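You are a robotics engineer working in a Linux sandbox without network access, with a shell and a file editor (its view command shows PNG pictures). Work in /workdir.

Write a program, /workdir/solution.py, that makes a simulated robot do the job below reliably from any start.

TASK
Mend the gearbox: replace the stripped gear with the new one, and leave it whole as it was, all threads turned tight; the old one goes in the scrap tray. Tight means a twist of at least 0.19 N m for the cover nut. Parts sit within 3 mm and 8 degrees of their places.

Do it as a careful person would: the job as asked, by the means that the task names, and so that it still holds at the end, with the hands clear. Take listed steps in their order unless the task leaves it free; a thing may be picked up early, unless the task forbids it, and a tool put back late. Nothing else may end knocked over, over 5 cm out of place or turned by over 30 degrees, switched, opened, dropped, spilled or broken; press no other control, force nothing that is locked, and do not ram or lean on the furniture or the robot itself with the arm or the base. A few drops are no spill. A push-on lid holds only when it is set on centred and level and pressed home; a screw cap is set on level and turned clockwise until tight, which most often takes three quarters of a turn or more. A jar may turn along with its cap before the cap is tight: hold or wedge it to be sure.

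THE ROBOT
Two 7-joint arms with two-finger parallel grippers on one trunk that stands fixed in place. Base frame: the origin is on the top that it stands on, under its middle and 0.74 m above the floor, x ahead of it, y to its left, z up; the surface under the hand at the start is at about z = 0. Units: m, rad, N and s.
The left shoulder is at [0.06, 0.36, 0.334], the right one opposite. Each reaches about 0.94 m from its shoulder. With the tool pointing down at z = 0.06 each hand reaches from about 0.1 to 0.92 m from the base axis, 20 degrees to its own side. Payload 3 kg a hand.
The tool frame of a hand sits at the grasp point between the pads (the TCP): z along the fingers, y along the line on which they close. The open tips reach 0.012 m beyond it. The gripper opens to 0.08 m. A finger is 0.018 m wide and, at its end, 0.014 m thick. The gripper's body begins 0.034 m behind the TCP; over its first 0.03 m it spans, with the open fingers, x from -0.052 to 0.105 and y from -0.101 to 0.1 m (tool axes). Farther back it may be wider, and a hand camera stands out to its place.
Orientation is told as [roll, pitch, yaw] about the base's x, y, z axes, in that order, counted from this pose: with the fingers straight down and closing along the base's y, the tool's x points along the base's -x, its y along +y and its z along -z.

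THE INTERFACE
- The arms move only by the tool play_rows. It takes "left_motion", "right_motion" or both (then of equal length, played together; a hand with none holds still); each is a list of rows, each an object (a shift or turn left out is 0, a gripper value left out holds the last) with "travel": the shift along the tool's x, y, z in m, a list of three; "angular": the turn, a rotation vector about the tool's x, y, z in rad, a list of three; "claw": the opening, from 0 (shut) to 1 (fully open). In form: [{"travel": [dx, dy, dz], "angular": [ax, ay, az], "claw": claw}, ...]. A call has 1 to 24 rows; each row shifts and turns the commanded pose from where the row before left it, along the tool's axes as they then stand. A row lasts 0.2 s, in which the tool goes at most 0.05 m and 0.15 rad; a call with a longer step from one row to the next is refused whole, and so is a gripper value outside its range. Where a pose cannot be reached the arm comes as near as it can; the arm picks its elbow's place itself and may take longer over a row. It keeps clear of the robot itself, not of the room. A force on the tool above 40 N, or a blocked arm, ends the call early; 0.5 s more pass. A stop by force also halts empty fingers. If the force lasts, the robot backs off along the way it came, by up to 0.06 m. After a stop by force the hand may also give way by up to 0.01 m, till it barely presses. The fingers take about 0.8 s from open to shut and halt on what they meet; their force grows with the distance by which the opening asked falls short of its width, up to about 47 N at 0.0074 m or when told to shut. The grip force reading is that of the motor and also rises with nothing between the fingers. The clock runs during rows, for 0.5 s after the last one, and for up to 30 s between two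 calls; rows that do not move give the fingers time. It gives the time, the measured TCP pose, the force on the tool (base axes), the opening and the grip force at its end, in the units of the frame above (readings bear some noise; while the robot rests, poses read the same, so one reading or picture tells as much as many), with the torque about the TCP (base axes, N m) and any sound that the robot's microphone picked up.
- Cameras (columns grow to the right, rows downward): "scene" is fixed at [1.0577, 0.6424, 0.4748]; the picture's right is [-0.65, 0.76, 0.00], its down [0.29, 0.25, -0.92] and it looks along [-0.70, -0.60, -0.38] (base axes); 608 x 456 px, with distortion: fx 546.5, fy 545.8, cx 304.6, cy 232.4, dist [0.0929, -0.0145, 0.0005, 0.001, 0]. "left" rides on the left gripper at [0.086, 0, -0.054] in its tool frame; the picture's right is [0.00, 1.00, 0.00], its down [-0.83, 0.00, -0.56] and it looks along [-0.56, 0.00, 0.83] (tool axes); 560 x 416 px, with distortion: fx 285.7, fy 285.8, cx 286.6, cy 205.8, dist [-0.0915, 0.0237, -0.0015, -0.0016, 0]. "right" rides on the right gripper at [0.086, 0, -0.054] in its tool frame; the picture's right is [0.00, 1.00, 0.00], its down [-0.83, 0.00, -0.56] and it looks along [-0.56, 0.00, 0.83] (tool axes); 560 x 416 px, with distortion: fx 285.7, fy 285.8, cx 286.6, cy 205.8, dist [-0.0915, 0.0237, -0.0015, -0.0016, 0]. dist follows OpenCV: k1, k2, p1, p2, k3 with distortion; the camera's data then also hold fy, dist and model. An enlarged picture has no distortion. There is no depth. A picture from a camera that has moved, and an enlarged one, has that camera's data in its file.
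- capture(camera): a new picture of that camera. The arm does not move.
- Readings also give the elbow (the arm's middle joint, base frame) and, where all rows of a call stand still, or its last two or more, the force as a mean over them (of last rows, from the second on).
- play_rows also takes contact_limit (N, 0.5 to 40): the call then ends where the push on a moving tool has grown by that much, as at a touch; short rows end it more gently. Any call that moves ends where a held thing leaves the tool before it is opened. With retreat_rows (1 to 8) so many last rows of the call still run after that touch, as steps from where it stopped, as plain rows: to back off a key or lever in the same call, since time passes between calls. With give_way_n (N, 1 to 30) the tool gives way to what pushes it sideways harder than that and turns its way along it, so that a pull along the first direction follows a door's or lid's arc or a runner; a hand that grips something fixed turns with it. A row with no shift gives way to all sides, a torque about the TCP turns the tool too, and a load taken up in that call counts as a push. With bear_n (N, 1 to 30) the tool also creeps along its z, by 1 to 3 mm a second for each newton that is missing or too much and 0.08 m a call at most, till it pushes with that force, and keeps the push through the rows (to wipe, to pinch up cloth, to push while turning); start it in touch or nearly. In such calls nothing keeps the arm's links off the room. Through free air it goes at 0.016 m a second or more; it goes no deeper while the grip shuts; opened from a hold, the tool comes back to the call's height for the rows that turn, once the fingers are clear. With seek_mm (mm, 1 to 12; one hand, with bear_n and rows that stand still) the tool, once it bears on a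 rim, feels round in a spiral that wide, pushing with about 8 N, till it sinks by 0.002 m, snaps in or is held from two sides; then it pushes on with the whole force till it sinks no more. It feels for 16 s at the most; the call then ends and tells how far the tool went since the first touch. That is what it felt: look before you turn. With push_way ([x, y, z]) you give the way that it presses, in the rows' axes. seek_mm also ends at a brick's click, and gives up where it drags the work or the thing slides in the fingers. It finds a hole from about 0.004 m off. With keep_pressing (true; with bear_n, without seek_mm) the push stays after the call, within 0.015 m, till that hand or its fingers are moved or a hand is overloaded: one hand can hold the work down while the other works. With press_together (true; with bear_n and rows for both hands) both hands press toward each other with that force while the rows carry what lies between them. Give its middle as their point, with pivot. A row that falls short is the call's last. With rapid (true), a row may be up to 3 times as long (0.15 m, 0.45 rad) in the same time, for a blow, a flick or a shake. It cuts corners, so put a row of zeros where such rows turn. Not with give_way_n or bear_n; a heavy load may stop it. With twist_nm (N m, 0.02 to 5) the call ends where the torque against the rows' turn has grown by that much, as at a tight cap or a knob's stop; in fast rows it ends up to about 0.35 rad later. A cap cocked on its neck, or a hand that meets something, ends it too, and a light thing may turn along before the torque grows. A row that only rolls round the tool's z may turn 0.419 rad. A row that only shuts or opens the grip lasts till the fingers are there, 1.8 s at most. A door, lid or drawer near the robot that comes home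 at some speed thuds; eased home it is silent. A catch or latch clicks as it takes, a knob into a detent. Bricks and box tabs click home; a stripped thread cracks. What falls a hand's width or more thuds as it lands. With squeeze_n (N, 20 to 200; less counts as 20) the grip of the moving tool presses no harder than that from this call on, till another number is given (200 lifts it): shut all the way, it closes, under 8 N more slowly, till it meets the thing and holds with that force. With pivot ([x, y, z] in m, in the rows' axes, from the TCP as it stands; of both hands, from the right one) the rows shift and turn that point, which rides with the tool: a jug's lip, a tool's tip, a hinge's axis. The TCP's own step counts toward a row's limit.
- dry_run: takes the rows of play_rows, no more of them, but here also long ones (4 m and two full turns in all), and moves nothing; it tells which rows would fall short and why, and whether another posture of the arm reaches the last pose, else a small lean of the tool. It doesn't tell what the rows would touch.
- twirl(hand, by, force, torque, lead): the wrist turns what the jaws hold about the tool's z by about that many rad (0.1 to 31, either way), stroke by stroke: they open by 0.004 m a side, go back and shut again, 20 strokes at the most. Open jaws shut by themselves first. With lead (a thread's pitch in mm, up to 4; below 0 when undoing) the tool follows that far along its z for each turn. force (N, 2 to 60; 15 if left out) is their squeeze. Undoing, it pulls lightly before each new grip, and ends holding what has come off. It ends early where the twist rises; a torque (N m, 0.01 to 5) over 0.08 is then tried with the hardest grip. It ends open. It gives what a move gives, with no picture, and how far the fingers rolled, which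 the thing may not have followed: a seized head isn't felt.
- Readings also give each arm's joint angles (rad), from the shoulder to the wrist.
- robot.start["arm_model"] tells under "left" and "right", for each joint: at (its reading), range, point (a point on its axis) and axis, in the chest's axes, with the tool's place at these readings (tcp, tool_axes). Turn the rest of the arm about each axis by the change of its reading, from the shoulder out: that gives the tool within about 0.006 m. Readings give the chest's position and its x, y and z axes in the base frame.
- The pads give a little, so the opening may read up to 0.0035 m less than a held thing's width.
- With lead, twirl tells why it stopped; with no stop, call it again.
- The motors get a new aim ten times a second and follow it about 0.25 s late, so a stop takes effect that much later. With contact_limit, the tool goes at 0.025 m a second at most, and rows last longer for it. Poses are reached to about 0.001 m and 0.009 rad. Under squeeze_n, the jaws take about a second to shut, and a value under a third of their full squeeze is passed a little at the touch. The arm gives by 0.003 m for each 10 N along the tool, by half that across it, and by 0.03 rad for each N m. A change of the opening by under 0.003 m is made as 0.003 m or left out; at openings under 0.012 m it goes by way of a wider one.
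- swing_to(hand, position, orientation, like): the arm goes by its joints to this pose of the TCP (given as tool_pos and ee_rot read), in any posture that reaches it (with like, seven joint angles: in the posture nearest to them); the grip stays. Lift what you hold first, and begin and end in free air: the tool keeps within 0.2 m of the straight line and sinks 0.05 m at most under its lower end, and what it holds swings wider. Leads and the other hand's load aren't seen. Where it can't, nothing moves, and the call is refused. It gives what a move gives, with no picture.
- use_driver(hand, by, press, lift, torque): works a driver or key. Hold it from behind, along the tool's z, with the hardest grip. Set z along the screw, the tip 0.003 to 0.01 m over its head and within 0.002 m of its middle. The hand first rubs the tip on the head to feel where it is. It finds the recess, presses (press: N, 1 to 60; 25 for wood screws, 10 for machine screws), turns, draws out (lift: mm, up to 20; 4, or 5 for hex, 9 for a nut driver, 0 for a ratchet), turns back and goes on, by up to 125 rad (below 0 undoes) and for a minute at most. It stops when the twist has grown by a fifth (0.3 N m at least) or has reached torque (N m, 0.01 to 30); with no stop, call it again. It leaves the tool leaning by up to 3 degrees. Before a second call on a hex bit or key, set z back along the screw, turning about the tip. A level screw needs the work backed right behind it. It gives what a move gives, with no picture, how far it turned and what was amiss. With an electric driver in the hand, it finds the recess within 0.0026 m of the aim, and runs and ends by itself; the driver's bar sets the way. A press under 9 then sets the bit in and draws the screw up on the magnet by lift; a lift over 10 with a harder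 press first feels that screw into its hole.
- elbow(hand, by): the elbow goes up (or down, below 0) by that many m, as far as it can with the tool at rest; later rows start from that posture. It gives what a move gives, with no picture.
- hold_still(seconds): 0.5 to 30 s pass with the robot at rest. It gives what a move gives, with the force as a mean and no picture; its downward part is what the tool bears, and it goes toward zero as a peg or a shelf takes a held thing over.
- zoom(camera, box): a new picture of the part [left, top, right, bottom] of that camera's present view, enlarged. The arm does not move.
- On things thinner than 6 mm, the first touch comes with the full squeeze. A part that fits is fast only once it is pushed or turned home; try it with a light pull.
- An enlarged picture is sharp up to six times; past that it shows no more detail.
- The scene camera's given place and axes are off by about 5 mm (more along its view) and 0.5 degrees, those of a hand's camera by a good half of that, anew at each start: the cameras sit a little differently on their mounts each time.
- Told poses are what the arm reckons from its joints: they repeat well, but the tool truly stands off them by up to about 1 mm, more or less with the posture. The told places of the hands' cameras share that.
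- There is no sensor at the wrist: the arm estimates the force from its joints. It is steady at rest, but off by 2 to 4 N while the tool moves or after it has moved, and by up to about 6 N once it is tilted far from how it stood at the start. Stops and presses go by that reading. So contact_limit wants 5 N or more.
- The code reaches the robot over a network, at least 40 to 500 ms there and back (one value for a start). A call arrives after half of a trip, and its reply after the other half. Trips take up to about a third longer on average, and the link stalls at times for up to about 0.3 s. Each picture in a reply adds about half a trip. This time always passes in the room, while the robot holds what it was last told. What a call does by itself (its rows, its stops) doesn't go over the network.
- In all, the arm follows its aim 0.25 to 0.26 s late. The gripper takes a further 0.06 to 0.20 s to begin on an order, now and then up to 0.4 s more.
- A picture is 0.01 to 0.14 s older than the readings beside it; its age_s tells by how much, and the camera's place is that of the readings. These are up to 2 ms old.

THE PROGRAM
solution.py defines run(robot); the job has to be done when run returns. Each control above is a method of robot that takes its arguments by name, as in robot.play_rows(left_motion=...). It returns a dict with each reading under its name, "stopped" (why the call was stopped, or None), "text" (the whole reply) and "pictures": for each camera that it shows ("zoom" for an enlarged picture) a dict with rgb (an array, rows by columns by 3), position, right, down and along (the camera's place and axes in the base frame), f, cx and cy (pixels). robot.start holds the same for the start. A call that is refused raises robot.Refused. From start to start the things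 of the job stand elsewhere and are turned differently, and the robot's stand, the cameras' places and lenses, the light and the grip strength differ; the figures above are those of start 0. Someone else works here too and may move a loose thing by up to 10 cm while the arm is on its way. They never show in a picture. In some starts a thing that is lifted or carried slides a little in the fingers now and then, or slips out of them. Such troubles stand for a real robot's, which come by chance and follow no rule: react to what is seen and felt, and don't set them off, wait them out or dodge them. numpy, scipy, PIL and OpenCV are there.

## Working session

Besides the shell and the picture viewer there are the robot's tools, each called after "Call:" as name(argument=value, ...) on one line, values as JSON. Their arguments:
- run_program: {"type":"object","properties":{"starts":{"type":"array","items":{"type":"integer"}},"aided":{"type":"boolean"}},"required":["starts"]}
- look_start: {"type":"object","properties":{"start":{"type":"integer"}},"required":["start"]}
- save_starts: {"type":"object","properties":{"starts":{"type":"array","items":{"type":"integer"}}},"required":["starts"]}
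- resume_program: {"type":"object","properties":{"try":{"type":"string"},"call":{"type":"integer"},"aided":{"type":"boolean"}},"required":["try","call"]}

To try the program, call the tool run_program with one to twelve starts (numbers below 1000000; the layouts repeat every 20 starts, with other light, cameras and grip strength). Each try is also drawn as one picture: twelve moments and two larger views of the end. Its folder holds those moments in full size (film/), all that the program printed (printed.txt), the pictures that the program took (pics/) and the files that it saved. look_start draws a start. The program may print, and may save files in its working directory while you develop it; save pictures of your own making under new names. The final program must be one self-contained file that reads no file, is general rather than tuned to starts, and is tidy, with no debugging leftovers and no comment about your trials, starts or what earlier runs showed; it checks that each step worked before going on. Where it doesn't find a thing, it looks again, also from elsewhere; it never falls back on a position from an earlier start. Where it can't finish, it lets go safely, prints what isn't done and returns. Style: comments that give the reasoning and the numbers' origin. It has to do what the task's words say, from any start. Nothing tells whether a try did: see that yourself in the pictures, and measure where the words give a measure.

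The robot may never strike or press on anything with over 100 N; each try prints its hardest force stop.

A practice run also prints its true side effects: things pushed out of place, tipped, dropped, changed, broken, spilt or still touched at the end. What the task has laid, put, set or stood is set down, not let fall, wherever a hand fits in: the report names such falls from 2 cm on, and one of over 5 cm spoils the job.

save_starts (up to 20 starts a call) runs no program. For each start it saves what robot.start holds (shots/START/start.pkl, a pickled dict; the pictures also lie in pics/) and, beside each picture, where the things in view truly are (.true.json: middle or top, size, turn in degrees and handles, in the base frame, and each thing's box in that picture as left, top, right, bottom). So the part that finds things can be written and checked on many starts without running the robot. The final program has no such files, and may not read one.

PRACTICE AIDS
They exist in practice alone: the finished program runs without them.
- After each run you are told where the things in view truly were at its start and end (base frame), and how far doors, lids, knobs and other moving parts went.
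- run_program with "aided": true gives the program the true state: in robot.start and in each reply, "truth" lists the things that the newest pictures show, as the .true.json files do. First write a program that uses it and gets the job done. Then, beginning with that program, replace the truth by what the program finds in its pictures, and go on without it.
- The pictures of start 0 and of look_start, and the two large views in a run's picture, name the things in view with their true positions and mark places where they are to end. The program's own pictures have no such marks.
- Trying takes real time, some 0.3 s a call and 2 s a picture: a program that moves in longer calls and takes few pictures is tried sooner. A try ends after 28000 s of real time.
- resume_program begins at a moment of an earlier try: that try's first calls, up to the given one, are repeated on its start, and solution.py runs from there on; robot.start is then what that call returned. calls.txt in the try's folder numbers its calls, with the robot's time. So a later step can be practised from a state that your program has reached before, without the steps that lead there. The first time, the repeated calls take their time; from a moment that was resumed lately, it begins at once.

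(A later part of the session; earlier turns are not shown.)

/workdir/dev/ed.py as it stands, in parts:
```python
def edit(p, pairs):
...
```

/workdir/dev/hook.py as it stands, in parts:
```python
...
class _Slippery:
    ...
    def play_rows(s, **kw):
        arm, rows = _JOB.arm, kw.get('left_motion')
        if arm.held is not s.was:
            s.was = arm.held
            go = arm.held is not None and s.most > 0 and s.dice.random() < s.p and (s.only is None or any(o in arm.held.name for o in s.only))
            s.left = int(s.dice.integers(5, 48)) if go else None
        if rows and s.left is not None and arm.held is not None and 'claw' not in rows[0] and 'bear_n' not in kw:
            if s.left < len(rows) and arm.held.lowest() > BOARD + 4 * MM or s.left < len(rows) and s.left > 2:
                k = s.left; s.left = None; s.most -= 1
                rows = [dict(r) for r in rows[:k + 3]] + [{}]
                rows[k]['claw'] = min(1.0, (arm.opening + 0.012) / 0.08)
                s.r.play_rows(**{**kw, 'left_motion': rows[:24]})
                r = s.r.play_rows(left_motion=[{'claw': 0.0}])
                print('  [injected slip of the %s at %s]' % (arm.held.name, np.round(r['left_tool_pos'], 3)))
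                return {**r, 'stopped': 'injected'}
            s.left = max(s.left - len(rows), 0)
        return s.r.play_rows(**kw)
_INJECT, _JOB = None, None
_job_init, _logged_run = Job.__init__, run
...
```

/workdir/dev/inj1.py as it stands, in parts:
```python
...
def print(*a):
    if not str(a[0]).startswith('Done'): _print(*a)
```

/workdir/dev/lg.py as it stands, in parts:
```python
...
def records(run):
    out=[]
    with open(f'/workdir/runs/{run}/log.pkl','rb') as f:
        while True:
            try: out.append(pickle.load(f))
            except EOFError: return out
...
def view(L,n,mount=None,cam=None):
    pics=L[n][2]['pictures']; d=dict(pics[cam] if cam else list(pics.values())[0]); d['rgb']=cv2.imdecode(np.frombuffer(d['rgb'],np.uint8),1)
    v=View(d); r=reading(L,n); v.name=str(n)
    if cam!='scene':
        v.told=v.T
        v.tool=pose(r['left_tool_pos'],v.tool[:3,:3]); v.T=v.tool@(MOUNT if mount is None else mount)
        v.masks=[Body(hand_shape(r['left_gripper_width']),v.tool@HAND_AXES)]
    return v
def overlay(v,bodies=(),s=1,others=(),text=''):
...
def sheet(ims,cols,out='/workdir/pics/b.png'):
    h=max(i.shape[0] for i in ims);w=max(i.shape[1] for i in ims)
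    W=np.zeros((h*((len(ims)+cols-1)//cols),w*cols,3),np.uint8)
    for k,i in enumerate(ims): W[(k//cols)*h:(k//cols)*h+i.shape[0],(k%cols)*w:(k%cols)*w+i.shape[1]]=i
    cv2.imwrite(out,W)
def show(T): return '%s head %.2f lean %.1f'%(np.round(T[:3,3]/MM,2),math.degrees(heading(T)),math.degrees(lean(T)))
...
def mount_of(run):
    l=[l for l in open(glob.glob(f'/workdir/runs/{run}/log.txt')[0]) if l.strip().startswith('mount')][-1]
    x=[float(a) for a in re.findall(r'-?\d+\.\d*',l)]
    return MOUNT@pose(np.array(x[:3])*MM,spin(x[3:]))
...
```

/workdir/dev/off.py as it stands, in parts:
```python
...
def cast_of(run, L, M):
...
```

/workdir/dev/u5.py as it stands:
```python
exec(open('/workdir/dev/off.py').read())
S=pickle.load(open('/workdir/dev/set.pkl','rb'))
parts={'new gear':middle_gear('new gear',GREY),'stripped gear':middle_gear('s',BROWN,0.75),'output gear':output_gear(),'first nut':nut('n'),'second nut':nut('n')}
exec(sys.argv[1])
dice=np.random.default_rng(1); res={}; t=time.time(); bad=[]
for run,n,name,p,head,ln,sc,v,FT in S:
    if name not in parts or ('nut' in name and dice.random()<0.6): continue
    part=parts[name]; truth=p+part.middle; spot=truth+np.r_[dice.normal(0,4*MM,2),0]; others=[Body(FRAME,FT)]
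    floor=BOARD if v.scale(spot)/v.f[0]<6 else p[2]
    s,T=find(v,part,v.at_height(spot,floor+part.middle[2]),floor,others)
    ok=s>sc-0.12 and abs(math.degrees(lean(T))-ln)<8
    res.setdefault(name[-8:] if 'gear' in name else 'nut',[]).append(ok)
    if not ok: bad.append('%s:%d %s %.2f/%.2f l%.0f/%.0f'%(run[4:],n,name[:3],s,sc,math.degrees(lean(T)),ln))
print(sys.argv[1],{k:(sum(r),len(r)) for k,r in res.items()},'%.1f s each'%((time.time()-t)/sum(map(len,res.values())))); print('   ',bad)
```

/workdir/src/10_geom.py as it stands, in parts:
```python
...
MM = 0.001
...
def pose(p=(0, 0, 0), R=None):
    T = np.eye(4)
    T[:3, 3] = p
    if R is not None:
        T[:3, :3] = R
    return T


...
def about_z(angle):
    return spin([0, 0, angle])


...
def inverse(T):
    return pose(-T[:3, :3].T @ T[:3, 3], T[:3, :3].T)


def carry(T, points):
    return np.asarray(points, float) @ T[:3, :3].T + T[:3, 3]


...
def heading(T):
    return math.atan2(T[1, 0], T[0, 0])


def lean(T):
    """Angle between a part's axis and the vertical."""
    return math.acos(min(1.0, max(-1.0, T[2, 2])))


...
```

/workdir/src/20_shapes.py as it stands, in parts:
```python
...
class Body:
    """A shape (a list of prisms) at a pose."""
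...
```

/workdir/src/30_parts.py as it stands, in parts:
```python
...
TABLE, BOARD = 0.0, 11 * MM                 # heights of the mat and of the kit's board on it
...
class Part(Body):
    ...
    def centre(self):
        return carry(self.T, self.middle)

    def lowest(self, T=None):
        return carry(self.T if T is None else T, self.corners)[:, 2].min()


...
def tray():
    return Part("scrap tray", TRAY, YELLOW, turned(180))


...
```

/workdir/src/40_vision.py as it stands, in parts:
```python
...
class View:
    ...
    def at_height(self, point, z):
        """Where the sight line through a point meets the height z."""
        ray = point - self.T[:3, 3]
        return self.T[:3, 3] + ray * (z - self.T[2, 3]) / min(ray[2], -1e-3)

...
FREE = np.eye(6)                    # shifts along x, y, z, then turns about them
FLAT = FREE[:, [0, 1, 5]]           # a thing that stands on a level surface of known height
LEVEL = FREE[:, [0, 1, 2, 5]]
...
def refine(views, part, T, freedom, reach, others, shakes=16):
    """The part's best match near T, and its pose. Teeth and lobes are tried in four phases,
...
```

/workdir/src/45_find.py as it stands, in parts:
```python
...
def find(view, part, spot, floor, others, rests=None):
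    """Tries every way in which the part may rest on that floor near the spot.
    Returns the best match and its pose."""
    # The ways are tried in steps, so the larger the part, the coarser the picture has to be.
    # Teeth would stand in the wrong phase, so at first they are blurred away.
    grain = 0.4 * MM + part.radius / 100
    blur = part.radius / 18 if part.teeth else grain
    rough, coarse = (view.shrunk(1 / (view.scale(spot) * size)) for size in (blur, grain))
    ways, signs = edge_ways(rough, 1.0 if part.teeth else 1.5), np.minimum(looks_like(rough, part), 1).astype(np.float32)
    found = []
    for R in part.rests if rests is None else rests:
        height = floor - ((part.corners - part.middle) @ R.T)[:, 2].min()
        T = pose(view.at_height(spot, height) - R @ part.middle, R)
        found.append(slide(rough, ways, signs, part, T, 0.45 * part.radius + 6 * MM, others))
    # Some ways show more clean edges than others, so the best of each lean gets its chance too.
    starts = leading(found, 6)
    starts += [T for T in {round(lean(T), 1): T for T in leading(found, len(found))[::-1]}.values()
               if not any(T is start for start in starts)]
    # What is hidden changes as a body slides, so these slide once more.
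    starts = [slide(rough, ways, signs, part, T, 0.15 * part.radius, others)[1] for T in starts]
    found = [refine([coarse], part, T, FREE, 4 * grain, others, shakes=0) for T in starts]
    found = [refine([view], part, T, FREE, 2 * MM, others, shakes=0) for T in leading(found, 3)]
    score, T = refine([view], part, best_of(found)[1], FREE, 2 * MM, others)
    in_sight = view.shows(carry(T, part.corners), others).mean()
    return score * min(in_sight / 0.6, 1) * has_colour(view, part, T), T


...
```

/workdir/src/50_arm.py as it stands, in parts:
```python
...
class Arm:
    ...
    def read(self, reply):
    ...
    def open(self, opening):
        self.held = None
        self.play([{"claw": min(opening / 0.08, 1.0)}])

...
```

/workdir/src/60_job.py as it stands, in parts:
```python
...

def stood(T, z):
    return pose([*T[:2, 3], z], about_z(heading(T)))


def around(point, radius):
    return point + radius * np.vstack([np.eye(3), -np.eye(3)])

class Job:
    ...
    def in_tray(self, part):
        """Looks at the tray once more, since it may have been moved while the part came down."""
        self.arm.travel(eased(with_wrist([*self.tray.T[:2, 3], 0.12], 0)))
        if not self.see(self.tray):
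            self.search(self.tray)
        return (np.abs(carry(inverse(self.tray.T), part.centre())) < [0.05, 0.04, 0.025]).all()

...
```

Call:
run_program(starts=[100,101,103,106,107,108,109,111,112,117], aided=true)

```text
start 100: the program ran to its end; ended at 902 s after 460 calls; force stops 0; side effects: none; picture: runs/022_start100/film.png
truly, at the start (base frame, m): new gear middle [0.621, 0.221, 0.017], turned -67.0 degrees; output gear middle [0.563, 0.113, 0.083], turned -180.0 degrees; gearbox cover middle [0.59, 0.113, 0.106], turned 180.0 degrees; cover nut middle [0.664, 0.113, 0.114], turned -180.0 degrees; cover nut middle [0.516, 0.113, 0.114], turned -180.0 degrees; stripped gear middle [0.599, 0.111, 0.078], turned -180.0 degrees; scrap tray top [0.16, 0.125, 0.015], turned -180.0 degrees; gearbox leaflet middle [0.459, -0.274, 0.133], turned 179.0 degrees; gearbox frame middle [0.59, 0.113, 0.062], turned 180.0 degrees; gearbox kit board middle [0.45, 0.03, 0.011], turned -180.0 degrees
truly, at the end (base frame, m): new gear middle [0.6, 0.113, 0.078], turned -30.0 degrees; output gear middle [0.564, 0.113, 0.083], turned 136.0 degrees; gearbox cover middle [0.591, 0.113, 0.105], turned 180.0 degrees; cover nut middle [0.664, 0.113, 0.114], turned -111.0 degrees; cover nut middle [0.516, 0.113, 0.114], turned 56.0 degrees; stripped gear middle [0.166, 0.116, 0.032], turned -90.0 degrees; scrap tray top [0.16, 0.125, 0.015], turned 180.0 degrees; gearbox frame middle [0.59, 0.113, 0.062], turned -180.0 degrees; gearbox kit board middle [0.45, 0.03, 0.011], turned 180.0 degrees; gearbox leaflet middle [0.459, -0.274, 0.133], turned 179.0 degrees; duster middle [0.939, 0.106, 0.017], its own corners [[0.972, 0.078, 0.001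], [0.849, 0.043, 0.004], [0.849, 0.072, 0.001], [0.983, 0.211, 0.002]], 33% lying open
  [injected slip of the first nut at [ 0.59  -0.008  0.03 ]]
  [injected slip of the cover at [ 0.722 -0.02   0.076]]
The cover has slipped out of the fingers.
  [injected slip of the stripped gear at [0.164 0.115 0.08 ]]
The stripped gear has slipped out of the fingers.
calls 457 cpu 98

start 101: the program ran to its end; ended at 1155 s after 527 calls; force stops 0; side effects: none; picture: runs/022_start101/film.png
truly, at the start (base frame, m): new gear middle [0.784, 0.217, 0.022], turned -166.0 degrees; output gear middle [0.563, 0.113, 0.083], turned -180.0 degrees; gearbox cover middle [0.59, 0.113, 0.106], turned -180.0 degrees; cover nut middle [0.664, 0.113, 0.114], turned -180.0 degrees; cover nut middle [0.516, 0.113, 0.114], turned -180.0 degrees; stripped gear middle [0.599, 0.111, 0.078], turned -180.0 degrees; scrap tray top [0.16, 0.125, 0.015], turned -180.0 degrees; gearbox leaflet middle [0.547, -0.276, 0.133], turned -174.0 degrees; gearbox frame middle [0.59, 0.113, 0.062], turned -180.0 degrees; gearbox kit board middle [0.45, 0.03, 0.011], turned -180.0 degrees
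truly, at the end (base frame, m): new gear middle [0.599, 0.115, 0.078], turned 132.0 degrees; output gear middle [0.563, 0.114, 0.083], turned 145.0 degrees; gearbox cover middle [0.59, 0.115, 0.105], turned -179.0 degrees; cover nut middle [0.664, 0.115, 0.114], turned 167.0 degrees; cover nut middle [0.516, 0.114, 0.114], turned -16.0 degrees; stripped gear middle [0.159, 0.12, 0.032], turned 74.0 degrees; scrap tray top [0.16, 0.125, 0.015], turned -180.0 degrees; gearbox frame middle [0.59, 0.115, 0.062], turned -179.0 degrees; gearbox kit board middle [0.45, 0.03, 0.011], turned -180.0 degrees; duster middle [0.939, 0.107, 0.017], its own corners [[0.971, 0.078, 0.001], [0.849, 0.043, 0.004], [0.849, 0.072, 0.001], [0.983, 0.212, 0.002]], 33% lying open; gearbox leaflet middle [0.547, -0.276, 0.133], turned -174.0 degrees
  [injected slip of the second nut at [0.611 0.072 0.165]]
The second nut has slipped out of the fingers.
  [injected slip of the new gear at [0.783 0.227 0.066]]
The new gear has slipped out of the fingers.
  [injected slip of the output gear at [0.441 0.112 0.165]]
The output gear has slipped out of the fingers.
The first nut has slipped out of the fingers.
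calls 524 cpu 107

start 103: the program ran to its end; ended at 893 s after 451 calls; force stops 0; side effects: none; picture: runs/022_start103/film.png
truly, at the start (base frame, m): new gear middle [0.624, 0.219, 0.017], turned 117.0 degrees; output gear middle [0.563, 0.113, 0.083], turned -180.0 degrees; gearbox cover middle [0.59, 0.113, 0.106], turned -180.0 degrees; cover nut middle [0.664, 0.113, 0.114], turned -180.0 degrees; cover nut middle [0.516, 0.113, 0.114], turned -180.0 degrees; stripped gear middle [0.599, 0.111, 0.078], turned -180.0 degrees; scrap tray top [0.16, 0.125, 0.015], turned -180.0 degrees; gearbox frame middle [0.59, 0.113, 0.062], turned -180.0 degrees; gearbox leaflet middle [0.551, -0.283, 0.133], turned 174.0 degrees; gearbox kit board middle [0.45, 0.03, 0.011], turned -180.0 degrees
truly, at the end (base frame, m): new gear middle [0.6, 0.113, 0.078], turned 60.0 degrees; output gear middle [0.563, 0.114, 0.083], turned 142.0 degrees; gearbox cover middle [0.59, 0.114, 0.105], turned 180.0 degrees; cover nut middle [0.664, 0.113, 0.114], turned -110.0 degrees; cover nut middle [0.516, 0.114, 0.114], turned 60.0 degrees; stripped gear middle [0.161, 0.119, 0.032], turned 90.0 degrees; scrap tray top [0.16, 0.125, 0.015], turned -180.0 degrees; gearbox frame middle [0.59, 0.114, 0.062], turned 180.0 degrees; gearbox kit board middle [0.45, 0.03, 0.011], turned -180.0 degrees; duster middle [0.939, 0.107, 0.017], its own corners [[0.971, 0.078, 0.001], [0.849, 0.043, 0.004], [0.849, 0.072, 0.001], [0.983, 0.212, 0.002]], 33% lying open; gearbox leaflet middle [0.551, -0.283, 0.133], turned 174.0 degrees
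  [injected slip of the second nut at [ 0.506 -0.008  0.075]]
The second nut has slipped out of the fingers.
  [injected slip of the second nut at [ 0.506 -0.008  0.062]]
The second nut has slipped out of the fingers.
  [injected slip of the stripped gear at [0.6   0.114 0.151]]
The stripped gear has slipped out of the fingers.
calls 448 cpu 89

start 106: the program ran to its end; ended at 970 s after 456 calls; force stops 0; side effects: none; picture: runs/022_start106/film.png
truly, at the start (base frame, m): new gear middle [0.63, 0.229, 0.017], turned -40.0 degrees; output gear middle [0.563, 0.113, 0.083], turned -180.0 degrees; gearbox cover middle [0.59, 0.113, 0.106], turned -180.0 degrees; cover nut middle [0.664, 0.113, 0.114], turned -180.0 degrees; cover nut middle [0.516, 0.113, 0.114], turned -180.0 degrees; stripped gear middle [0.599, 0.111, 0.078], turned -180.0 degrees; scrap tray top [0.16, 0.125, 0.015], turned -180.0 degrees; gearbox frame middle [0.59, 0.113, 0.062], turned -180.0 degrees; gearbox kit board middle [0.45, 0.03, 0.011], turned -180.0 degrees; gearbox leaflet middle [0.379, -0.256, 0.133], turned -178.0 degrees; duster middle [0.939, 0.107, 0.017], its own corners [[0.971, 0.078, 0.001], [0.849, 0.043, 0.004], [0.849, 0.072, 0.001], [0.983, 0.212, 0.002]], 33% lying open
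truly, at the end (base frame, m): new gear middle [0.6, 0.113, 0.078], turned -105.0 degrees; output gear middle [0.563, 0.113, 0.083], turned 137.0 degrees; gearbox cover middle [0.591, 0.113, 0.105], turned 180.0 degrees; cover nut middle [0.664, 0.113, 0.114], turned -111.0 degrees; cover nut middle [0.516, 0.113, 0.114], turned 7.0 degrees; stripped gear middle [0.159, 0.12, 0.032], turned 76.0 degrees; scrap tray top [0.16, 0.125, 0.015], turned -180.0 degrees; gearbox frame middle [0.59, 0.113, 0.062], turned 180.0 degrees; gearbox kit board middle [0.45, 0.03, 0.011], turned -180.0 degrees; gearbox leaflet middle [0.379, -0.256, 0.133], turned -178.0 degrees; duster middle [0.939, 0.107, 0.017], its own corners [[0.971, 0.078, 0.001], [0.849, 0.043, 0.004], [0.849, 0.072, 0.001], [0.983, 0.212, 0.002]], 33% lying open
  [injected slip of the output gear at [0.563 0.112 0.136]]
The output gear has slipped out of the fingers.
  [injected slip of the output gear at [0.41  0.112 0.165]]
The output gear has slipped out of the fingers.
  [injected slip of the output gear at [0.41  0.112 0.165]]
The output gear has slipped out of the fingers.
calls 453 cpu 80

start 107: the program ran to its end; ended at 883 s after 439 calls; force stops 0; side effects: none; picture: runs/022_start107/film.png
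truly, at the start (base frame, m): new gear middle [0.75, 0.084, 0.028], turned 77.0 degrees; output gear middle [0.563, 0.113, 0.083], turned -180.0 degrees; gearbox cover middle [0.59, 0.113, 0.106], turned -180.0 degrees; cover nut middle [0.664, 0.113, 0.114], turned -180.0 degrees; cover nut middle [0.516, 0.113, 0.114], turned -180.0 degrees; stripped gear middle [0.599, 0.111, 0.078], turned -180.0 degrees; scrap tray top [0.16, 0.125, 0.015], turned -180.0 degrees; gearbox leaflet middle [0.423, -0.273, 0.133], turned -178.0 degrees; gearbox frame middle [0.59, 0.113, 0.062], turned -180.0 degrees; gearbox kit board middle [0.45, 0.03, 0.011], turned -180.0 degrees
truly, at the end (base frame, m): new gear middle [0.599, 0.114, 0.078], turned 75.0 degrees; output gear middle [0.563, 0.114, 0.083], turned 81.0 degrees; gearbox cover middle [0.59, 0.114, 0.105], turned 180.0 degrees; cover nut middle [0.664, 0.114, 0.114], turned -110.0 degrees; cover nut middle [0.516, 0.114, 0.114], turned 57.0 degrees; stripped gear middle [0.161, 0.118, 0.032], turned 120.0 degrees; scrap tray top [0.16, 0.125, 0.015], turned -180.0 degrees; gearbox frame middle [0.59, 0.114, 0.062], turned -180.0 degrees; gearbox kit board middle [0.45, 0.03, 0.011], turned -180.0 degrees; gearbox leaflet middle [0.423, -0.273, 0.133], turned -178.0 degrees; duster middle [0.939, 0.107, 0.017], its own corners [[0.971, 0.078, 0.001], [0.849, 0.043, 0.004], [0.849, 0.072, 0.001], [0.983, 0.212, 0.002]], 33% lying open
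  [injected slip of the first nut at [ 0.59  -0.008  0.025]]
  [injected slip of the cover at [0.572 0.107 0.166]]
The cover has slipped out of the fingers.
  [injected slip of the stripped gear at [0.599 0.113 0.15 ]]
The stripped gear has slipped out of the fingers.
calls 436 cpu 104

start 108: the program ran to its end; ended at 915 s after 468 calls; force stops 0; side effects: none; picture: runs/022_start108/film.png
truly, at the start (base frame, m): new gear middle [0.807, 0.184, 0.028], turned -86.0 degrees; output gear middle [0.613, 0.113, 0.083], turned -180.0 degrees; gearbox cover middle [0.64, 0.113, 0.106], turned 180.0 degrees; cover nut middle [0.714, 0.113, 0.114], turned -180.0 degrees; cover nut middle [0.566, 0.113, 0.114], turned -180.0 degrees; stripped gear middle [0.649, 0.111, 0.078], turned -180.0 degrees; gearbox leaflet middle [0.553, -0.285, 0.133], turned 174.0 degrees; gearbox kit board middle [0.5, 0.03, 0.011], turned -180.0 degrees; gearbox frame middle [0.64, 0.113, 0.062], turned 180.0 degrees
truly, at the end (base frame, m): new gear middle [0.65, 0.113, 0.078], turned -135.0 degrees; output gear middle [0.613, 0.113, 0.083], turned -85.0 degrees; gearbox cover middle [0.641, 0.113, 0.105], turned 180.0 degrees; cover nut middle [0.714, 0.113, 0.114], turned 56.0 degrees; cover nut middle [0.566, 0.113, 0.114], turned 57.0 degrees; stripped gear middle [0.214, 0.117, 0.032], turned 85.0 degrees; gearbox frame middle [0.64, 0.113, 0.062], turned -180.0 degrees; gearbox kit board middle [0.5, 0.03, 0.011], turned -180.0 degrees; duster middle [0.989, 0.106, 0.017], its own corners [[1.022, 0.078, 0.001], [0.899, 0.043, 0.004], [0.899, 0.072, 0.001], [1.033, 0.211, 0.002]], 33% lying open; gearbox leaflet middle [0.553, -0.285,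 0.133], turned 174.0 degrees
  [injected slip of the new gear at [0.65  0.114 0.116]]
The new gear has slipped out of the fingers.
  [injected slip of the new gear at [0.649 0.113 0.151]]
The new gear has slipped out of the fingers.
  [injected slip of the new gear at [0.65  0.114 0.097]]
calls 465 cpu 87

start 109: the program ran to its end; ended at 1412 s after 612 calls; force stops 0; side effects: none; picture: runs/022_start109/film.png
truly, at the start (base frame, m): new gear middle [0.737, 0.183, 0.028], turned 180.0 degrees; output gear middle [0.563, 0.113, 0.083], turned -180.0 degrees; gearbox cover middle [0.59, 0.113, 0.106], turned 180.0 degrees; cover nut middle [0.664, 0.113, 0.114], turned -180.0 degrees; cover nut middle [0.516, 0.113, 0.114], turned -180.0 degrees; stripped gear middle [0.599, 0.111, 0.078], turned -180.0 degrees; scrap tray top [0.16, 0.125, 0.015], turned -180.0 degrees; gearbox leaflet middle [0.458, -0.291, 0.133], turned 174.0 degrees; gearbox frame middle [0.59, 0.113, 0.062], turned 180.0 degrees; gearbox kit board middle [0.45, 0.03, 0.011], turned -180.0 degrees
truly, at the end (base frame, m): new gear middle [0.6, 0.113, 0.078], turned 135.0 degrees; output gear middle [0.564, 0.113, 0.083], turned 170.0 degrees; gearbox cover middle [0.591, 0.113, 0.105], turned 180.0 degrees; cover nut middle [0.664, 0.113, 0.114], turned -63.0 degrees; cover nut middle [0.516, 0.113, 0.114], turned 14.0 degrees; stripped gear middle [0.168, 0.114, 0.032], turned -102.0 degrees; scrap tray top [0.16, 0.125, 0.015], turned 180.0 degrees; gearbox frame middle [0.59, 0.113, 0.062], turned 180.0 degrees; gearbox kit board middle [0.45, 0.03, 0.011], turned 180.0 degrees; gearbox leaflet middle [0.458, -0.291, 0.133], turned 174.0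 degrees; duster middle [0.939, 0.106, 0.017], its own corners [[0.972, 0.078, 0.001], [0.849, 0.043, 0.004], [0.849, 0.072, 0.001], [0.983, 0.211, 0.002]], 33% lying open
The second nut has slipped out of the fingers.
The cover has slipped out of the fingers.
  [injected slip of the cover at [0.588 0.032 0.164]]
The cover has slipped out of the fingers.
  [injected slip of the cover at [0.608 0.005 0.165]]
The cover has slipped out of the fingers.
  [injected slip of the second nut at [ 0.536 -0.031  0.058]]
The second nut has slipped out of the fingers.
calls 609 cpu 378

start 111: the program ran to its end; ended at 956 s after 407 calls; force stops 0; side effects: none; picture: runs/022_start111/film.png
truly, at the start (base frame, m): new gear middle [0.782, 0.174, 0.028], turned 10.0 degrees; output gear middle [0.563, 0.113, 0.083], turned -180.0 degrees; gearbox cover middle [0.59, 0.113, 0.106], turned 180.0 degrees; cover nut middle [0.664, 0.113, 0.114], turned -180.0 degrees; cover nut middle [0.516, 0.113, 0.114], turned -180.0 degrees; stripped gear middle [0.599, 0.111, 0.078], turned -180.0 degrees; gearbox leaflet middle [0.516, -0.29, 0.133], turned -176.0 degrees; gearbox frame middle [0.59, 0.113, 0.062], turned 180.0 degrees; gearbox kit board middle [0.45, 0.03, 0.011], turned -180.0 degrees
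truly, at the end (base frame, m): new gear middle [0.782, 0.174, 0.028], turned 10.0 degrees; output gear middle [0.758, 0.04, 0.023], turned 90.0 degrees; gearbox cover middle [0.46, -0.023, 0.021], turned 120.0 degrees; cover nut middle [0.674, -0.009, 0.023], turned 122.0 degrees; cover nut middle [0.59, -0.008, 0.023], turned 59.0 degrees; stripped gear middle [0.155, 0.119, 0.032], turned 0.0 degrees; scrap tray top [0.16, 0.125, 0.015], turned -180.0 degrees; scrap tray middle [0.16, 0.125, 0.025], turned -180.0 degrees; gearbox leaflet middle [0.516, -0.29, 0.133], turned -176.0 degrees; gearbox kit board middle [0.45, 0.03, 0.011], turned -180.0 degrees
  [injected slip of the stripped gear at [0.156 0.116 0.065]]
The stripped gear has slipped out of the fingers.
  [injected slip of the stripped gear at [0.398 0.124 0.081]]
The stripped gear has slipped out of the fingers.
  [injected slip of the stripped gear at [0.19  0.118 0.166]]
The stripped gear has slipped out of the fingers.
Stopped, because the stripped gear won't go to its place. Not done: put the stripped gear in the tray; fit the new gear; fit the output gear; fit the cover; screw the first nut tight; screw the second nut tight.
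calls 404 cpu 170

start 112: the program ran to its end; ended at 1067 s after 465 calls; force stops 0; side effects: none; picture: runs/022_start112/film.png
truly, at the start (base frame, m): new gear middle [0.741, 0.201, 0.025], turned 159.0 degrees; output gear middle [0.563, 0.113, 0.083], turned 180.0 degrees; gearbox cover middle [0.59, 0.113, 0.106], turned 180.0 degrees; cover nut middle [0.664, 0.113, 0.114], turned -180.0 degrees; cover nut middle [0.516, 0.113, 0.114], turned -180.0 degrees; stripped gear middle [0.599, 0.111, 0.078], turned 180.0 degrees; scrap tray top [0.16, 0.125, 0.015], turned 180.0 degrees; gearbox leaflet middle [0.496, -0.282, 0.133], turned -173.0 degrees; gearbox frame middle [0.59, 0.113, 0.062], turned 180.0 degrees; gearbox kit board middle [0.45, 0.03, 0.011], turned 180.0 degrees
truly, at the end (base frame, m): new gear middle [0.599, 0.115, 0.078], turned -166.0 degrees; output gear middle [0.563, 0.115, 0.083], turned 90.0 degrees; gearbox cover middle [0.59, 0.115, 0.105], turned 179.0 degrees; cover nut middle [0.663, 0.113, 0.114], turned 79.0 degrees; cover nut middle [0.515, 0.116, 0.114], turned 57.0 degrees; stripped gear middle [0.161, 0.119, 0.032], turned 76.0 degrees; scrap tray top [0.16, 0.125, 0.015], turned 180.0 degrees; gearbox frame middle [0.589, 0.115, 0.062], turned 179.0 degrees; gearbox kit board middle [0.45, 0.03, 0.011], turned 180.0 degrees; gearbox leaflet middle [0.496, -0.282, 0.133], turned -173.0 degrees; duster middle [0.939, 0.106, 0.017], its own corners [[0.972, 0.078, 0.001], [0.849, 0.043, 0.004], [0.849, 0.072, 0.001], [0.983, 0.211, 0.002]], 33% lying open
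  [injected slip of the second nut at [ 0.673 -0.002  0.165]]
The second nut has slipped out of the fingers.
  [injected slip of the new gear at [0.601 0.112 0.128]]
The new gear has slipped out of the fingers.
  [injected slip of the output gear at [0.651 0.009 0.164]]
The output gear has slipped out of the fingers.
calls 462 cpu 104

start 117: the program ran to its end; ended at 967 s after 472 calls; force stops 0; side effects: none; picture: runs/022_start117/film.png
truly, at the start (base frame, m): new gear middle [0.62, 0.209, 0.023], turned -7.0 degrees; output gear middle [0.563, 0.113, 0.083], turned 180.0 degrees; gearbox cover middle [0.59, 0.113, 0.106], turned 180.0 degrees; cover nut middle [0.664, 0.113, 0.114], turned -180.0 degrees; cover nut middle [0.516, 0.113, 0.114], turned -180.0 degrees; stripped gear middle [0.599, 0.111, 0.078], turned 180.0 degrees; gearbox leaflet middle [0.56, -0.292, 0.133], turned -174.0 degrees; gearbox frame middle [0.59, 0.113, 0.062], turned 180.0 degrees; gearbox kit board middle [0.45, 0.03, 0.011], turned 180.0 degrees; scrap tray middle [0.16, 0.125, 0.025], turned 180.0 degrees
truly, at the end (base frame, m): new gear middle [0.6, 0.114, 0.078], turned 31.0 degrees; output gear middle [0.563, 0.114, 0.083], turned -25.0 degrees; gearbox cover middle [0.59, 0.114, 0.105], turned -180.0 degrees; cover nut middle [0.664, 0.114, 0.114], turned 50.0 degrees; cover nut middle [0.516, 0.113, 0.114], turned 62.0 degrees; stripped gear middle [0.163, 0.115, 0.032], turned 121.0 degrees; scrap tray top [0.16, 0.125, 0.015], turned 180.0 degrees; gearbox frame middle [0.59, 0.114, 0.062], turned -180.0 degrees; gearbox kit board middle [0.45, 0.03, 0.011], turned 180.0 degrees; duster middle [0.939, 0.106, 0.017],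 its own corners [[0.972, 0.078, 0.001], [0.849, 0.043, 0.004], [0.849, 0.072, 0.001], [0.983, 0.211, 0.002]], 33% lying open; gearbox leaflet middle [0.56, -0.292, 0.133], turned -174.0 degrees
The output gear has slipped out of the fingers.
  [injected slip of the new gear at [0.6   0.113 0.135]]
The new gear has slipped out of the fingers.
  [injected slip of the output gear at [0.564 0.113 0.132]]
The output gear has slipped out of the fingers.
calls 470 cpu 88
```

```bash
cd /workdir; cat > dev/story.sh <<'E'
#!/bin/bash
# story.sh run from to : grasps, grips, put-downs and sightings only
awk -v a=$2 -v b=${3:-9999} '/^[0-9]/{n=$1} n>=a&&n<=b{ if ($0 ~ /^ /) print n, $0; else print}' /workdir/runs/$1/log.txt | grep -E "grasp|grip\] rows 1 |let_go\] rows 1 |see_held |refine<see |find<see |<confirm|swing|bear_|injected|\[bring\]" | grep -v "\] zoom\|\] capture" | sed 's/\[[a-z_>]*>\([a-z_]*>[a-z_]*\)\]/[\1]/; s/ | in tool.*//; s/| t [0-9]* //; s/ F .* w / w /; s/  */ /g; s/ head [-0-9.]*//' | awk '{k=$2 $3 $4; if ($2=="grasp" && k==last) next; if ($2=="grasp"||$0 ~ /\[/ && $2 ~ /^\[/) last=k; print}' | cut -c1-${W:-125}
E
chmod +x dev/story.sh; dev/story.sh 022_start111 186 330
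```

```text
187 refine<see scrap tray 0.69 at [151.74 125.23 5.47] lean 8.8
188 refine<see_held stripped gear 0.82 at [152.84 123.01 88.9 ] lean 13.7
192 [set_down>let_go] rows 1 p 155.2 116.1 50.6 r -0.002 0.171 -1.201 w 0.0297 q7 0.023 
194 refine<see stripped gear 0.64 at [152.99 120.08 14.88] lean 0.1
197 refine<see scrap tray 0.61 at [152.03 124.97 4.13] lean 9.1
197 grasp stripped gear lean 0 at [153. 120. 32.]: [153. 120. 41.] tilt 15 cam 0.26 q7 0.00 w 21.9
200 refine<see stripped gear 0.65 at [153.03 120.15 14.6 ] lean 0.1
203 [take>grip] rows 1 squee=40 p 153.5 120.2 40.3 r -0.002 0.258 -1.152 w 0.0213 q7 0.07 
207 refine<see_held stripped gear 0.77 at [397.66 124.35 55.95] lean 0.5
211 [set_down>let_go] rows 1 p 397.7 124.2 36.1 r -0.004 0.256 -0.101 w 0.0372 q7 0.295 
213 refine<see stripped gear 0.64 at [397.5 124.3 11.09] lean 0.0
213 grasp stripped gear lean 0 at [397. 124. 28.]: [397. 124. 44.] tilt 0 cam 0.00 q7 0.47 w 14.0
215 refine<see stripped gear 0.66 at [397.68 124.03 11.26] lean 0.0
218 [take>grip] rows 1 squee=40 p 397.6 124.4 43.9 r -0.002 0.000 -0.147 w 0.0135 q7 0.461 
222 refine<see scrap tray 0.66 at [151.76 125.31 5.08] lean 9.1
223 refine<see_held stripped gear 0.82 at [153.32 122.96 88.03] lean 13.9
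227 [set_down>let_go] rows 1 p 155.0 115.8 51.8 r -0.004 0.173 -1.192 w 0.0297 q7 0.016 
229 refine<see stripped gear 0.23 at [153.5 117.98 8.08] lean 10.0
229 find<see stripped gear 0.65 at [152.84 117.17 14.62] lean 0.0
232 refine<see scrap tray 0.60 at [152.01 124.9 4.41] lean 9.0
232 grasp stripped gear lean 0 at [153. 117. 31.]: [153. 117. 40.] tilt 15 cam 0.26 q7 -0.12 w 21.9
235 refine<see stripped gear 0.64 at [152.92 117.04 14.98] lean 0.1
238 [take>grip] rows 1 squee=40 p 153.4 117.3 40.5 r 0.007 0.262 -1.349 w 0.0216 q7 0.04 
242 refine<see_held stripped gear 0.88 at [398.83 124.31 56.2 ] lean 0.3
246 [set_down>let_go] rows 1 p 398.2 123.6 36.4 r 0.007 0.262 -0.829 w 0.0375 q7 -0.117 
248 refine<see stripped gear 0.64 at [398.62 123.58 10.98] lean 0.0
248 grasp stripped gear lean 0 at [399. 124. 28.]: [399. 124. 43.] tilt 0 cam 0.00 q7 -0.33 w 14.0
250 refine<see stripped gear 0.66 at [398.64 123.48 10.96] lean 0.1
253 [take>grip] rows 1 squee=40 p 398.3 123.7 43.9 r 0.002 -0.002 -0.935 w 0.0138 q7 -0.305 
257 refine<see scrap tray 0.68 at [151.71 125.39 5.41] lean 8.8
258 refine<see_held stripped gear 0.80 at [152.98 122.69 88.06] lean 14.0
261 [bring] rows 1 p 155.8 115.7 65.1 r 0.000 0.187 -1.199 w 0.03 q7 -0.023 
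269 [search>confirm] swing_to hand=left posit=[0.5, 0.25, 0.35] orien=[0, 0, 0] like=[0.073, -0.314, 0.08, 2.323, 0.026, 1.13
273 refine<confirm stripped gear 0.64 at [153.43 121.51 14.18] lean 0.1
273 grasp stripped gear lean 0 at [153. 122. 31.]: [153. 122. 40.] tilt 15 cam -0.26 q7 -3.24 w 21.9
276 refine<see stripped gear 0.63 at [152.93 121.61 14.84] lean 0.1
279 [take>grip] rows 1 squee=40 p 152.4 122.1 40.4 r 0.000 -0.264 1.969 w 0.0216 q7 -3.189 
285 [bring] rows 1 p 397.6 123.9 81.4 r -0.005 -0.269 -1.173 w 0.03 q7 -1.648 
293 refine<confirm stripped gear 0.65 at [397.76 125.16 10.6 ] lean 0.1
293 grasp stripped gear lean 0 at [398. 125. 27.]: [398. 125. 43.] tilt 0 cam 0.00 q7 1.23 w 14.0
296 refine<see stripped gear 0.65 at [397.08 125.04 10.82] lean 0.1
299 [take>grip] rows 1 squee=40 p 396.8 124.9 44.0 r 0.002 -0.003 0.618 w 0.0135 q7 1.822 
303 refine<see scrap tray 0.66 at [151.54 125.47 5.23] lean 8.8
304 refine<see_held stripped gear 0.53 at [152.69 123.25 88.26] lean 14.0
304 refine<see_held stripped gear 0.52 at [152.64 123.02 87.8 ] lean 14.2
304 refine<see_held stripped gear 0.25 at [151.03 121.37 78.16] lean 23.9
308 [set_down>let_go] rows 1 p 155.3 115.8 51.8 r -0.005 0.175 -1.201 w 0.0297 q7 0.239 
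310 refine<see stripped gear 0.32 at [156.4 116.64 9.31] lean 9.8
310 find<see stripped gear 0.69 at [156.9 118.93 14.93] lean 0.1
313 refine<see scrap tray 0.59 at [151.88 125.08 4.27] lean 9.1
313 find<see scrap tray 0.56 at [154.61 125.25 7.16] lean 11.1
313 grasp stripped gear lean 0 at [157. 119. 32.]: [157. 119. 41.] tilt 15 cam 0.26 q7 -0.19 w 21.9
316 refine<see stripped gear 0.64 at [156.73 119.09 14.89] lean 0.1
319 [take>grip] rows 1 squee=40 p 157.1 118.9 40.1 r 0.008 0.262 -1.349 w 0.0216 q7 -0.461 
323 refine<see_held stripped gear 0.55 at [398.24 123.82 56.47] lean 0.5
323 refine<see_held stripped gear 0.38 at [398.49 123.6 56.96] lean 4.0
323 refine<see_held stripped gear 0.29 at [399.28 118.64 50.71] lean 6.7
327 [set_down>let_go] rows 1 p 397.2 123.8 36.2 r 0.009 0.267 -0.829 w 0.0378 q7 0.26 
329 refine<see stripped gear 0.62 at [397.34 124.53 10.87] lean 0.0
329 grasp stripped gear lean 0 at [397. 125. 28.]: [397. 125. 43.] tilt 0 cam 0.00 q7 -0.34 w 14.0
```

```bash
cd /workdir && grep -n "tray" runs/022_start111/log.txt | grep "<" | head -4 | cut -c1-110; grep -h "<.*tray" runs/0{18,19,22}*/log.txt | grep -v "<find\b" | awk '{for(i=1;i<=NF;i++) if($i=="lean") print $1, int($(i+1))}' | sort | uniq -c | tr '\n' ';'; python3 - <<'E'
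exec(open('/workdir/dev/off.py').read())
run='022_start111'; L=records(run); M=mount_of(run); t=tray(); ims=[]
lines=open(f'runs/{run}/log.txt').read().split('\n'); k=[i for i,l in enumerate(lines) if 'find<search scrap' in l][0]; n0=int([l for l in lines[:k] if l[:1].isdigit()][-1].split()[0])
for n in (n0,187,197):
    v=view(L,n,M)
    for fr in (FLAT,LEVEL,FREE):
        s,T=refine([v],t,pose([0.16,0.125,BOARD]),fr,2*MM,[],0); print(n,round(s,2),show(T))
    ims.append(overlay(v,[Body(t.shape,T)]))
sheet(ims,3)
E
dev/story.sh 022_start109 330 520 | head -70
```

```text
46:      find<search scrap tray 0.69 at [147.25 128.77   0.46] head 0.7 lean 1.5 | in tool [-352.57   -9.12  3
224:      refine<see scrap tray 0.57 at [153.94 127.68  -5.52] head 0.1 lean 7.6 | in tool [-23.2    6.49 123.
225:      find<see scrap tray 0.70 at [151.71 125.31   4.81] head -0.8 lean 9.7 | in tool [-22.1    3.56 112.8
228:      refine<see scrap tray 0.69 at [151.74 125.23   5.47] head -0.6 lean 8.8 | in tool [-17.35  -0.15 113
     22 find<search 0;      1 find<search 1;      2 find<see 11;      1 find<see 2;      1 find<see 7;      1 find<see 9;     20 refine<see 0;     22 refine<see 1;      2 refine<see 11;      3 refine<see 2;      1 refine<see 7;      4 refine<see 8;      5 refine<see 9;33 0.78 [161.58 126.73  11.  ] head -0.16 lean 0.0
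33 0.79 [161.27 126.72  10.81] head -0.16 lean 0.0
33 0.76 [146.35 125.28  -0.2 ] head -0.26 lean 1.5
187 0.68 [160.26 125.14  11.  ] head -0.14 lean 0.0
187 0.7 [160.23 125.17  11.51] head -0.17 lean 0.0
187 0.7 [160.21 125.24  11.54] head -0.17 lean 0.2
197 0.83 [160.14 125.26  11.  ] head -0.10 lean 0.0
197 0.84 [160.14 125.26  11.  ] head -0.10 lean 0.0
197 0.85 [160.1  125.31  11.05] head -0.12 lean 0.2
330 [bring] rows 1 p 587.8 31.7 164.4 r -0.002 0.005 0.005 w 0.0381 q7 0.593 
337 refine<confirm cover 0.70 at [590.81 31.37 9.63] lean 1.3
337 grasp cover lean 1 at [590. 31. 20.]: [581. 28. 32.] tilt 25 cam 0.42 q7 -1.13 w 59.9
340 refine<see cover 0.60 at [590.39 31.13 11.02] lean 0.5
343 [take>grip] rows 1 squee=40 p 581.2 27.4 32.3 r -0.002 0.436 -1.700 w 0.0632 q7 -0.623 
347 [bring] rows 1 p 607.7 5.0 164.6 r -0.003 0.000 -2.250 w 0.0381 q7 -1.471 
355 refine<confirm cover 0.62 at [603.07 6.38 10.24] lean 0.4
355 grasp cover lean 0 at [603. 6. 20.]: [595. 7. 32.] tilt 0 cam 0.00 q7 1.85 w 59.9
358 refine<see cover 0.59 at [603.78 6.19 11.92] lean 0.9
358 find<see cover 0.59 at [603.78 6.19 11.92] lean 0.9
361 [take>grip] rows 1 squee=40 p 596.0 9.2 31.1 r 0.002 0.001 1.277 w 0.0632 q7 1.627 
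366 refine<see_held cover 0.59 at [592.95 31.92 143.48] lean 1.7
366 refine<see_held cover 0.67 at [592.04 32.19 143.11] lean 1.1
371 [bring>fit_in] rows 5 bear_=8 seek_=3 p 581.9 113.6 117.5 r -0.002 -0.024 1.354 w 0.0632 q7 1.613 the left tool went sinc
373 [fit_in>let_go] rows 1 p 581.9 113.8 117.4 r -0.002 -0.024 1.354 w 0.0792 q7 1.613 
378 refine<see cover 0.58 at [590.54 112.15 96.6 ] lean 0.4
378 find<see cover 0.62 at [590.87 112.1 96.57] lean 0.4
378 grasp first nut lean 1 at [590. -9. 23.]: [590. -9. 30.] tilt 0 cam 0.00 q7 1.69 w 24.6
381 refine<see first nut 0.08 at [594.09 -24.22 24.43] lean 50.5
381 find<see first nut 0.37 at [579.46 -25.86 29.05] lean 149.1
389 refine<confirm first nut 0.30 at [580.77 -40.4 8.81] lean 68.8
389 find<confirm first nut 0.62 at [573.95 -41.05 18. ] lean 65.0
392 refine<see first nut 0.75 at [574.77 -39.66 19.69] lean 63.4
395 [take>grip] rows 1 squee=40 p 574.9 -29.2 33.0 r 0.000 0.003 -1.075 w 0.0265 q7 -0.445 
399 refine<see_held first nut 0.81 at [603.94 -46.11 60.13] lean 35.9
403 [set_down>let_go] rows 1 p 602.0 -43.9 34.6 r 0.192 0.476 0.541 w 0.0425 q7 0.85 
405 refine<see first nut 0.18 at [607.67 -33.93 -12.75] lean 46.4
405 find<see first nut 0.68 at [598.51 -47.75 25.54] lean 88.3
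405 grasp first nut lean 88 at [587. -49. 26.]: [580. -50. 33.] tilt 30 cam -0.50 q7 0.63 w 26.6
408 refine<see first nut 0.81 at [596.2 -47.86 24.93] lean 88.6
411 [take>grip] rows 1 squee=40 p 577.4 -50.0 32.9 r -0.002 -0.524 -0.047 w 0.0241 q7 1.127 
416 refine<see_held first nut 0.94 at [425.11 115.21 56.2 ] lean 13.4
420 [set_down>let_go] rows 1 p 422.1 112.7 36.7 r -0.209 0.790 -2.754 w 0.0401 q7 -0.565 
422 refine<see first nut 0.90 at [423.1 118.78 13.97] lean 5.8
422 grasp first nut lean 6 at [423. 118. 26.]: [423. 117. 33.] tilt 6 cam -0.05 q7 -3.32 w 24.6
425 refine<see first nut 0.64 at [423.61 116.39 12. ] lean 2.1
428 [take>grip] rows 1 squee=40 p 423.5 116.4 30.7 r -0.001 0.000 2.369 w 0.0245 q7 -3.229 
434 refine<see_held first nut 0.87 at [517.48 112.7 144.97] lean 0.6
484 grasp second nut lean 90 at [513. -17. 27.]: [520. -21. 34.] tilt 30 cam -0.50 q7 -3.06 w 26.4
487 refine<see second nut 0.74 at [504.9 -16.16 24.56] lean 88.1
490 [take>grip] rows 1 squee=40 p 522.4 -23.9 32.2 r -0.004 -0.524 2.700 w 0.0241 q7 -2.721 
493 [bring] rows 1 p 535.9 -31.1 58.3 r -0.002 -0.524 2.700 w 0.0401 q7 -2.731 
508 refine<confirm second nut 0.28 at [523.62 -2.74 23.9 ] lean 94.6
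508 find<confirm second nut 0.42 at [532.28 -15.96 14.8 ] lean 26.8
```

View /workdir/pics/b.png

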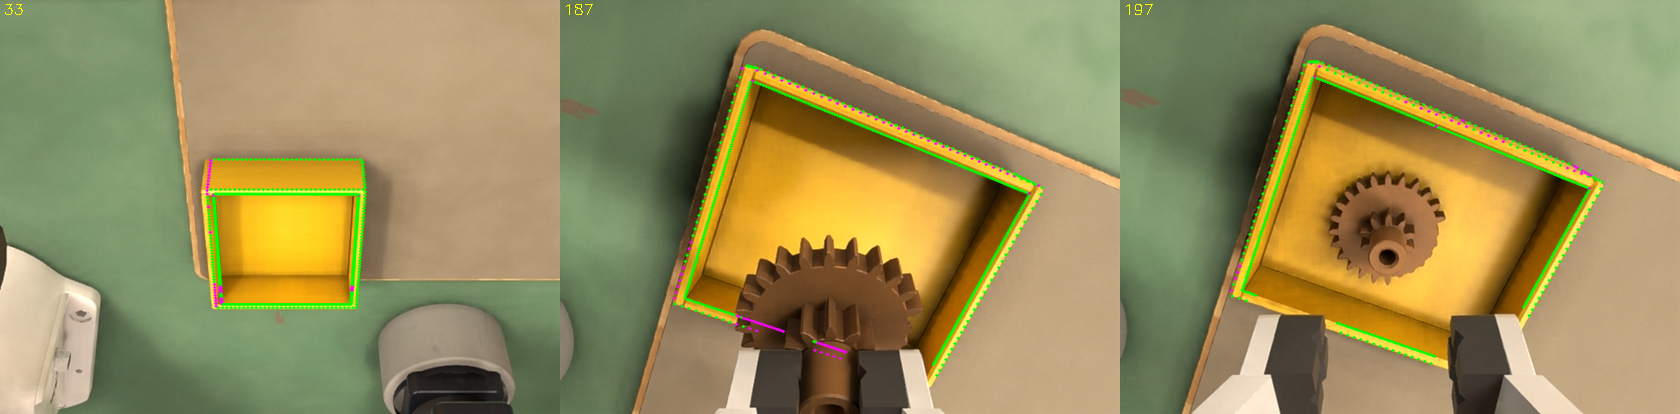

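```bash
cd /workdir && python3 - <<'E'
exec(open('dev/ed.py').read())
edit('src/45_find.py',[('''    in_sight =''','''    # One view is vague about distance and small leans, so standing on the floor wins if it matches nearly as well.
    if lean(T) < 0.2:
        upright = stood(pose(view.at_height(carry(T, part.middle), floor + part.middle[2]), T[:3, :3]), floor)
        standing = refine([view], part, upright, FLAT, 2 * MM, others, shakes=0)
        score, T = standing if standing[0] > score - 0.02 else (score, T)
    in_sight =''')])
edit('src/60_job.py',[('''def stood(T, z):
    return pose([*T[:2, 3], z], about_z(heading(T)))


''',''),
('''        return (np.abs(carry(inverse(self.tray.T), part.centre())) < [0.05, 0.04, 0.025]).all()''',
'''        return (np.abs(carry(inverse(self.tray.T), part.centre())[:2]) < [0.05, 0.04]).all() and part.lowest() < BOARD + 0.01''')])
edit('src/10_geom.py',[('''def lean(T):''','''def stood(T, z):
    """T, set upright at the height z."""
    return pose([*T[:2, 3], z], about_z(heading(T)))


def lean(T):''')])
E
python3 dev/u5.py pass; python3 - <<'E'
exec(open('/workdir/dev/off.py').read())
run='022_start111'; L=records(run); M=mount_of(run); t=tray(); v=view(L,33,M); v.cast=cast_of(run,L,M)[0]
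s,T=find(v,t,np.array([0.15,0.13,0.024]),BOARD,[]); print(s,show(T))
E
cat > dev/inj1.py <<'E'
_INJECT = (3, 0.6, 3, ['nut', 'cover'])
_print = print
def print(*a):
    if not str(a[0]).startswith(('Done', 'The')): _print(*a)
E
sed -i 's/s.left = int(s.dice.integers(5, 48)) if go else None/s.left = int(s.dice.integers(*_WHEN)) if go else None/; s/^_INJECT, _JOB = None, None/_INJECT, _JOB, _WHEN = None, None, (5, 48)/' dev/hook.py; echo "_WHEN = (4, 28)" >> dev/inj1.py; dev/mk.sh dev/inj1.py
```

```text
pass {'new gear': (np.int64(30), 32), 'nut': (20, 20), 'put gear': (18, 18), 'ped gear': (9, 9)} 4.2 s each
    ['start3:180 new 0.28/0.80 l108/0', 'start4:36 new 0.80/0.72 l0/11']
0.7819734255453495 [161.58 126.73  11.  ] head -0.15 lean 0.0
```

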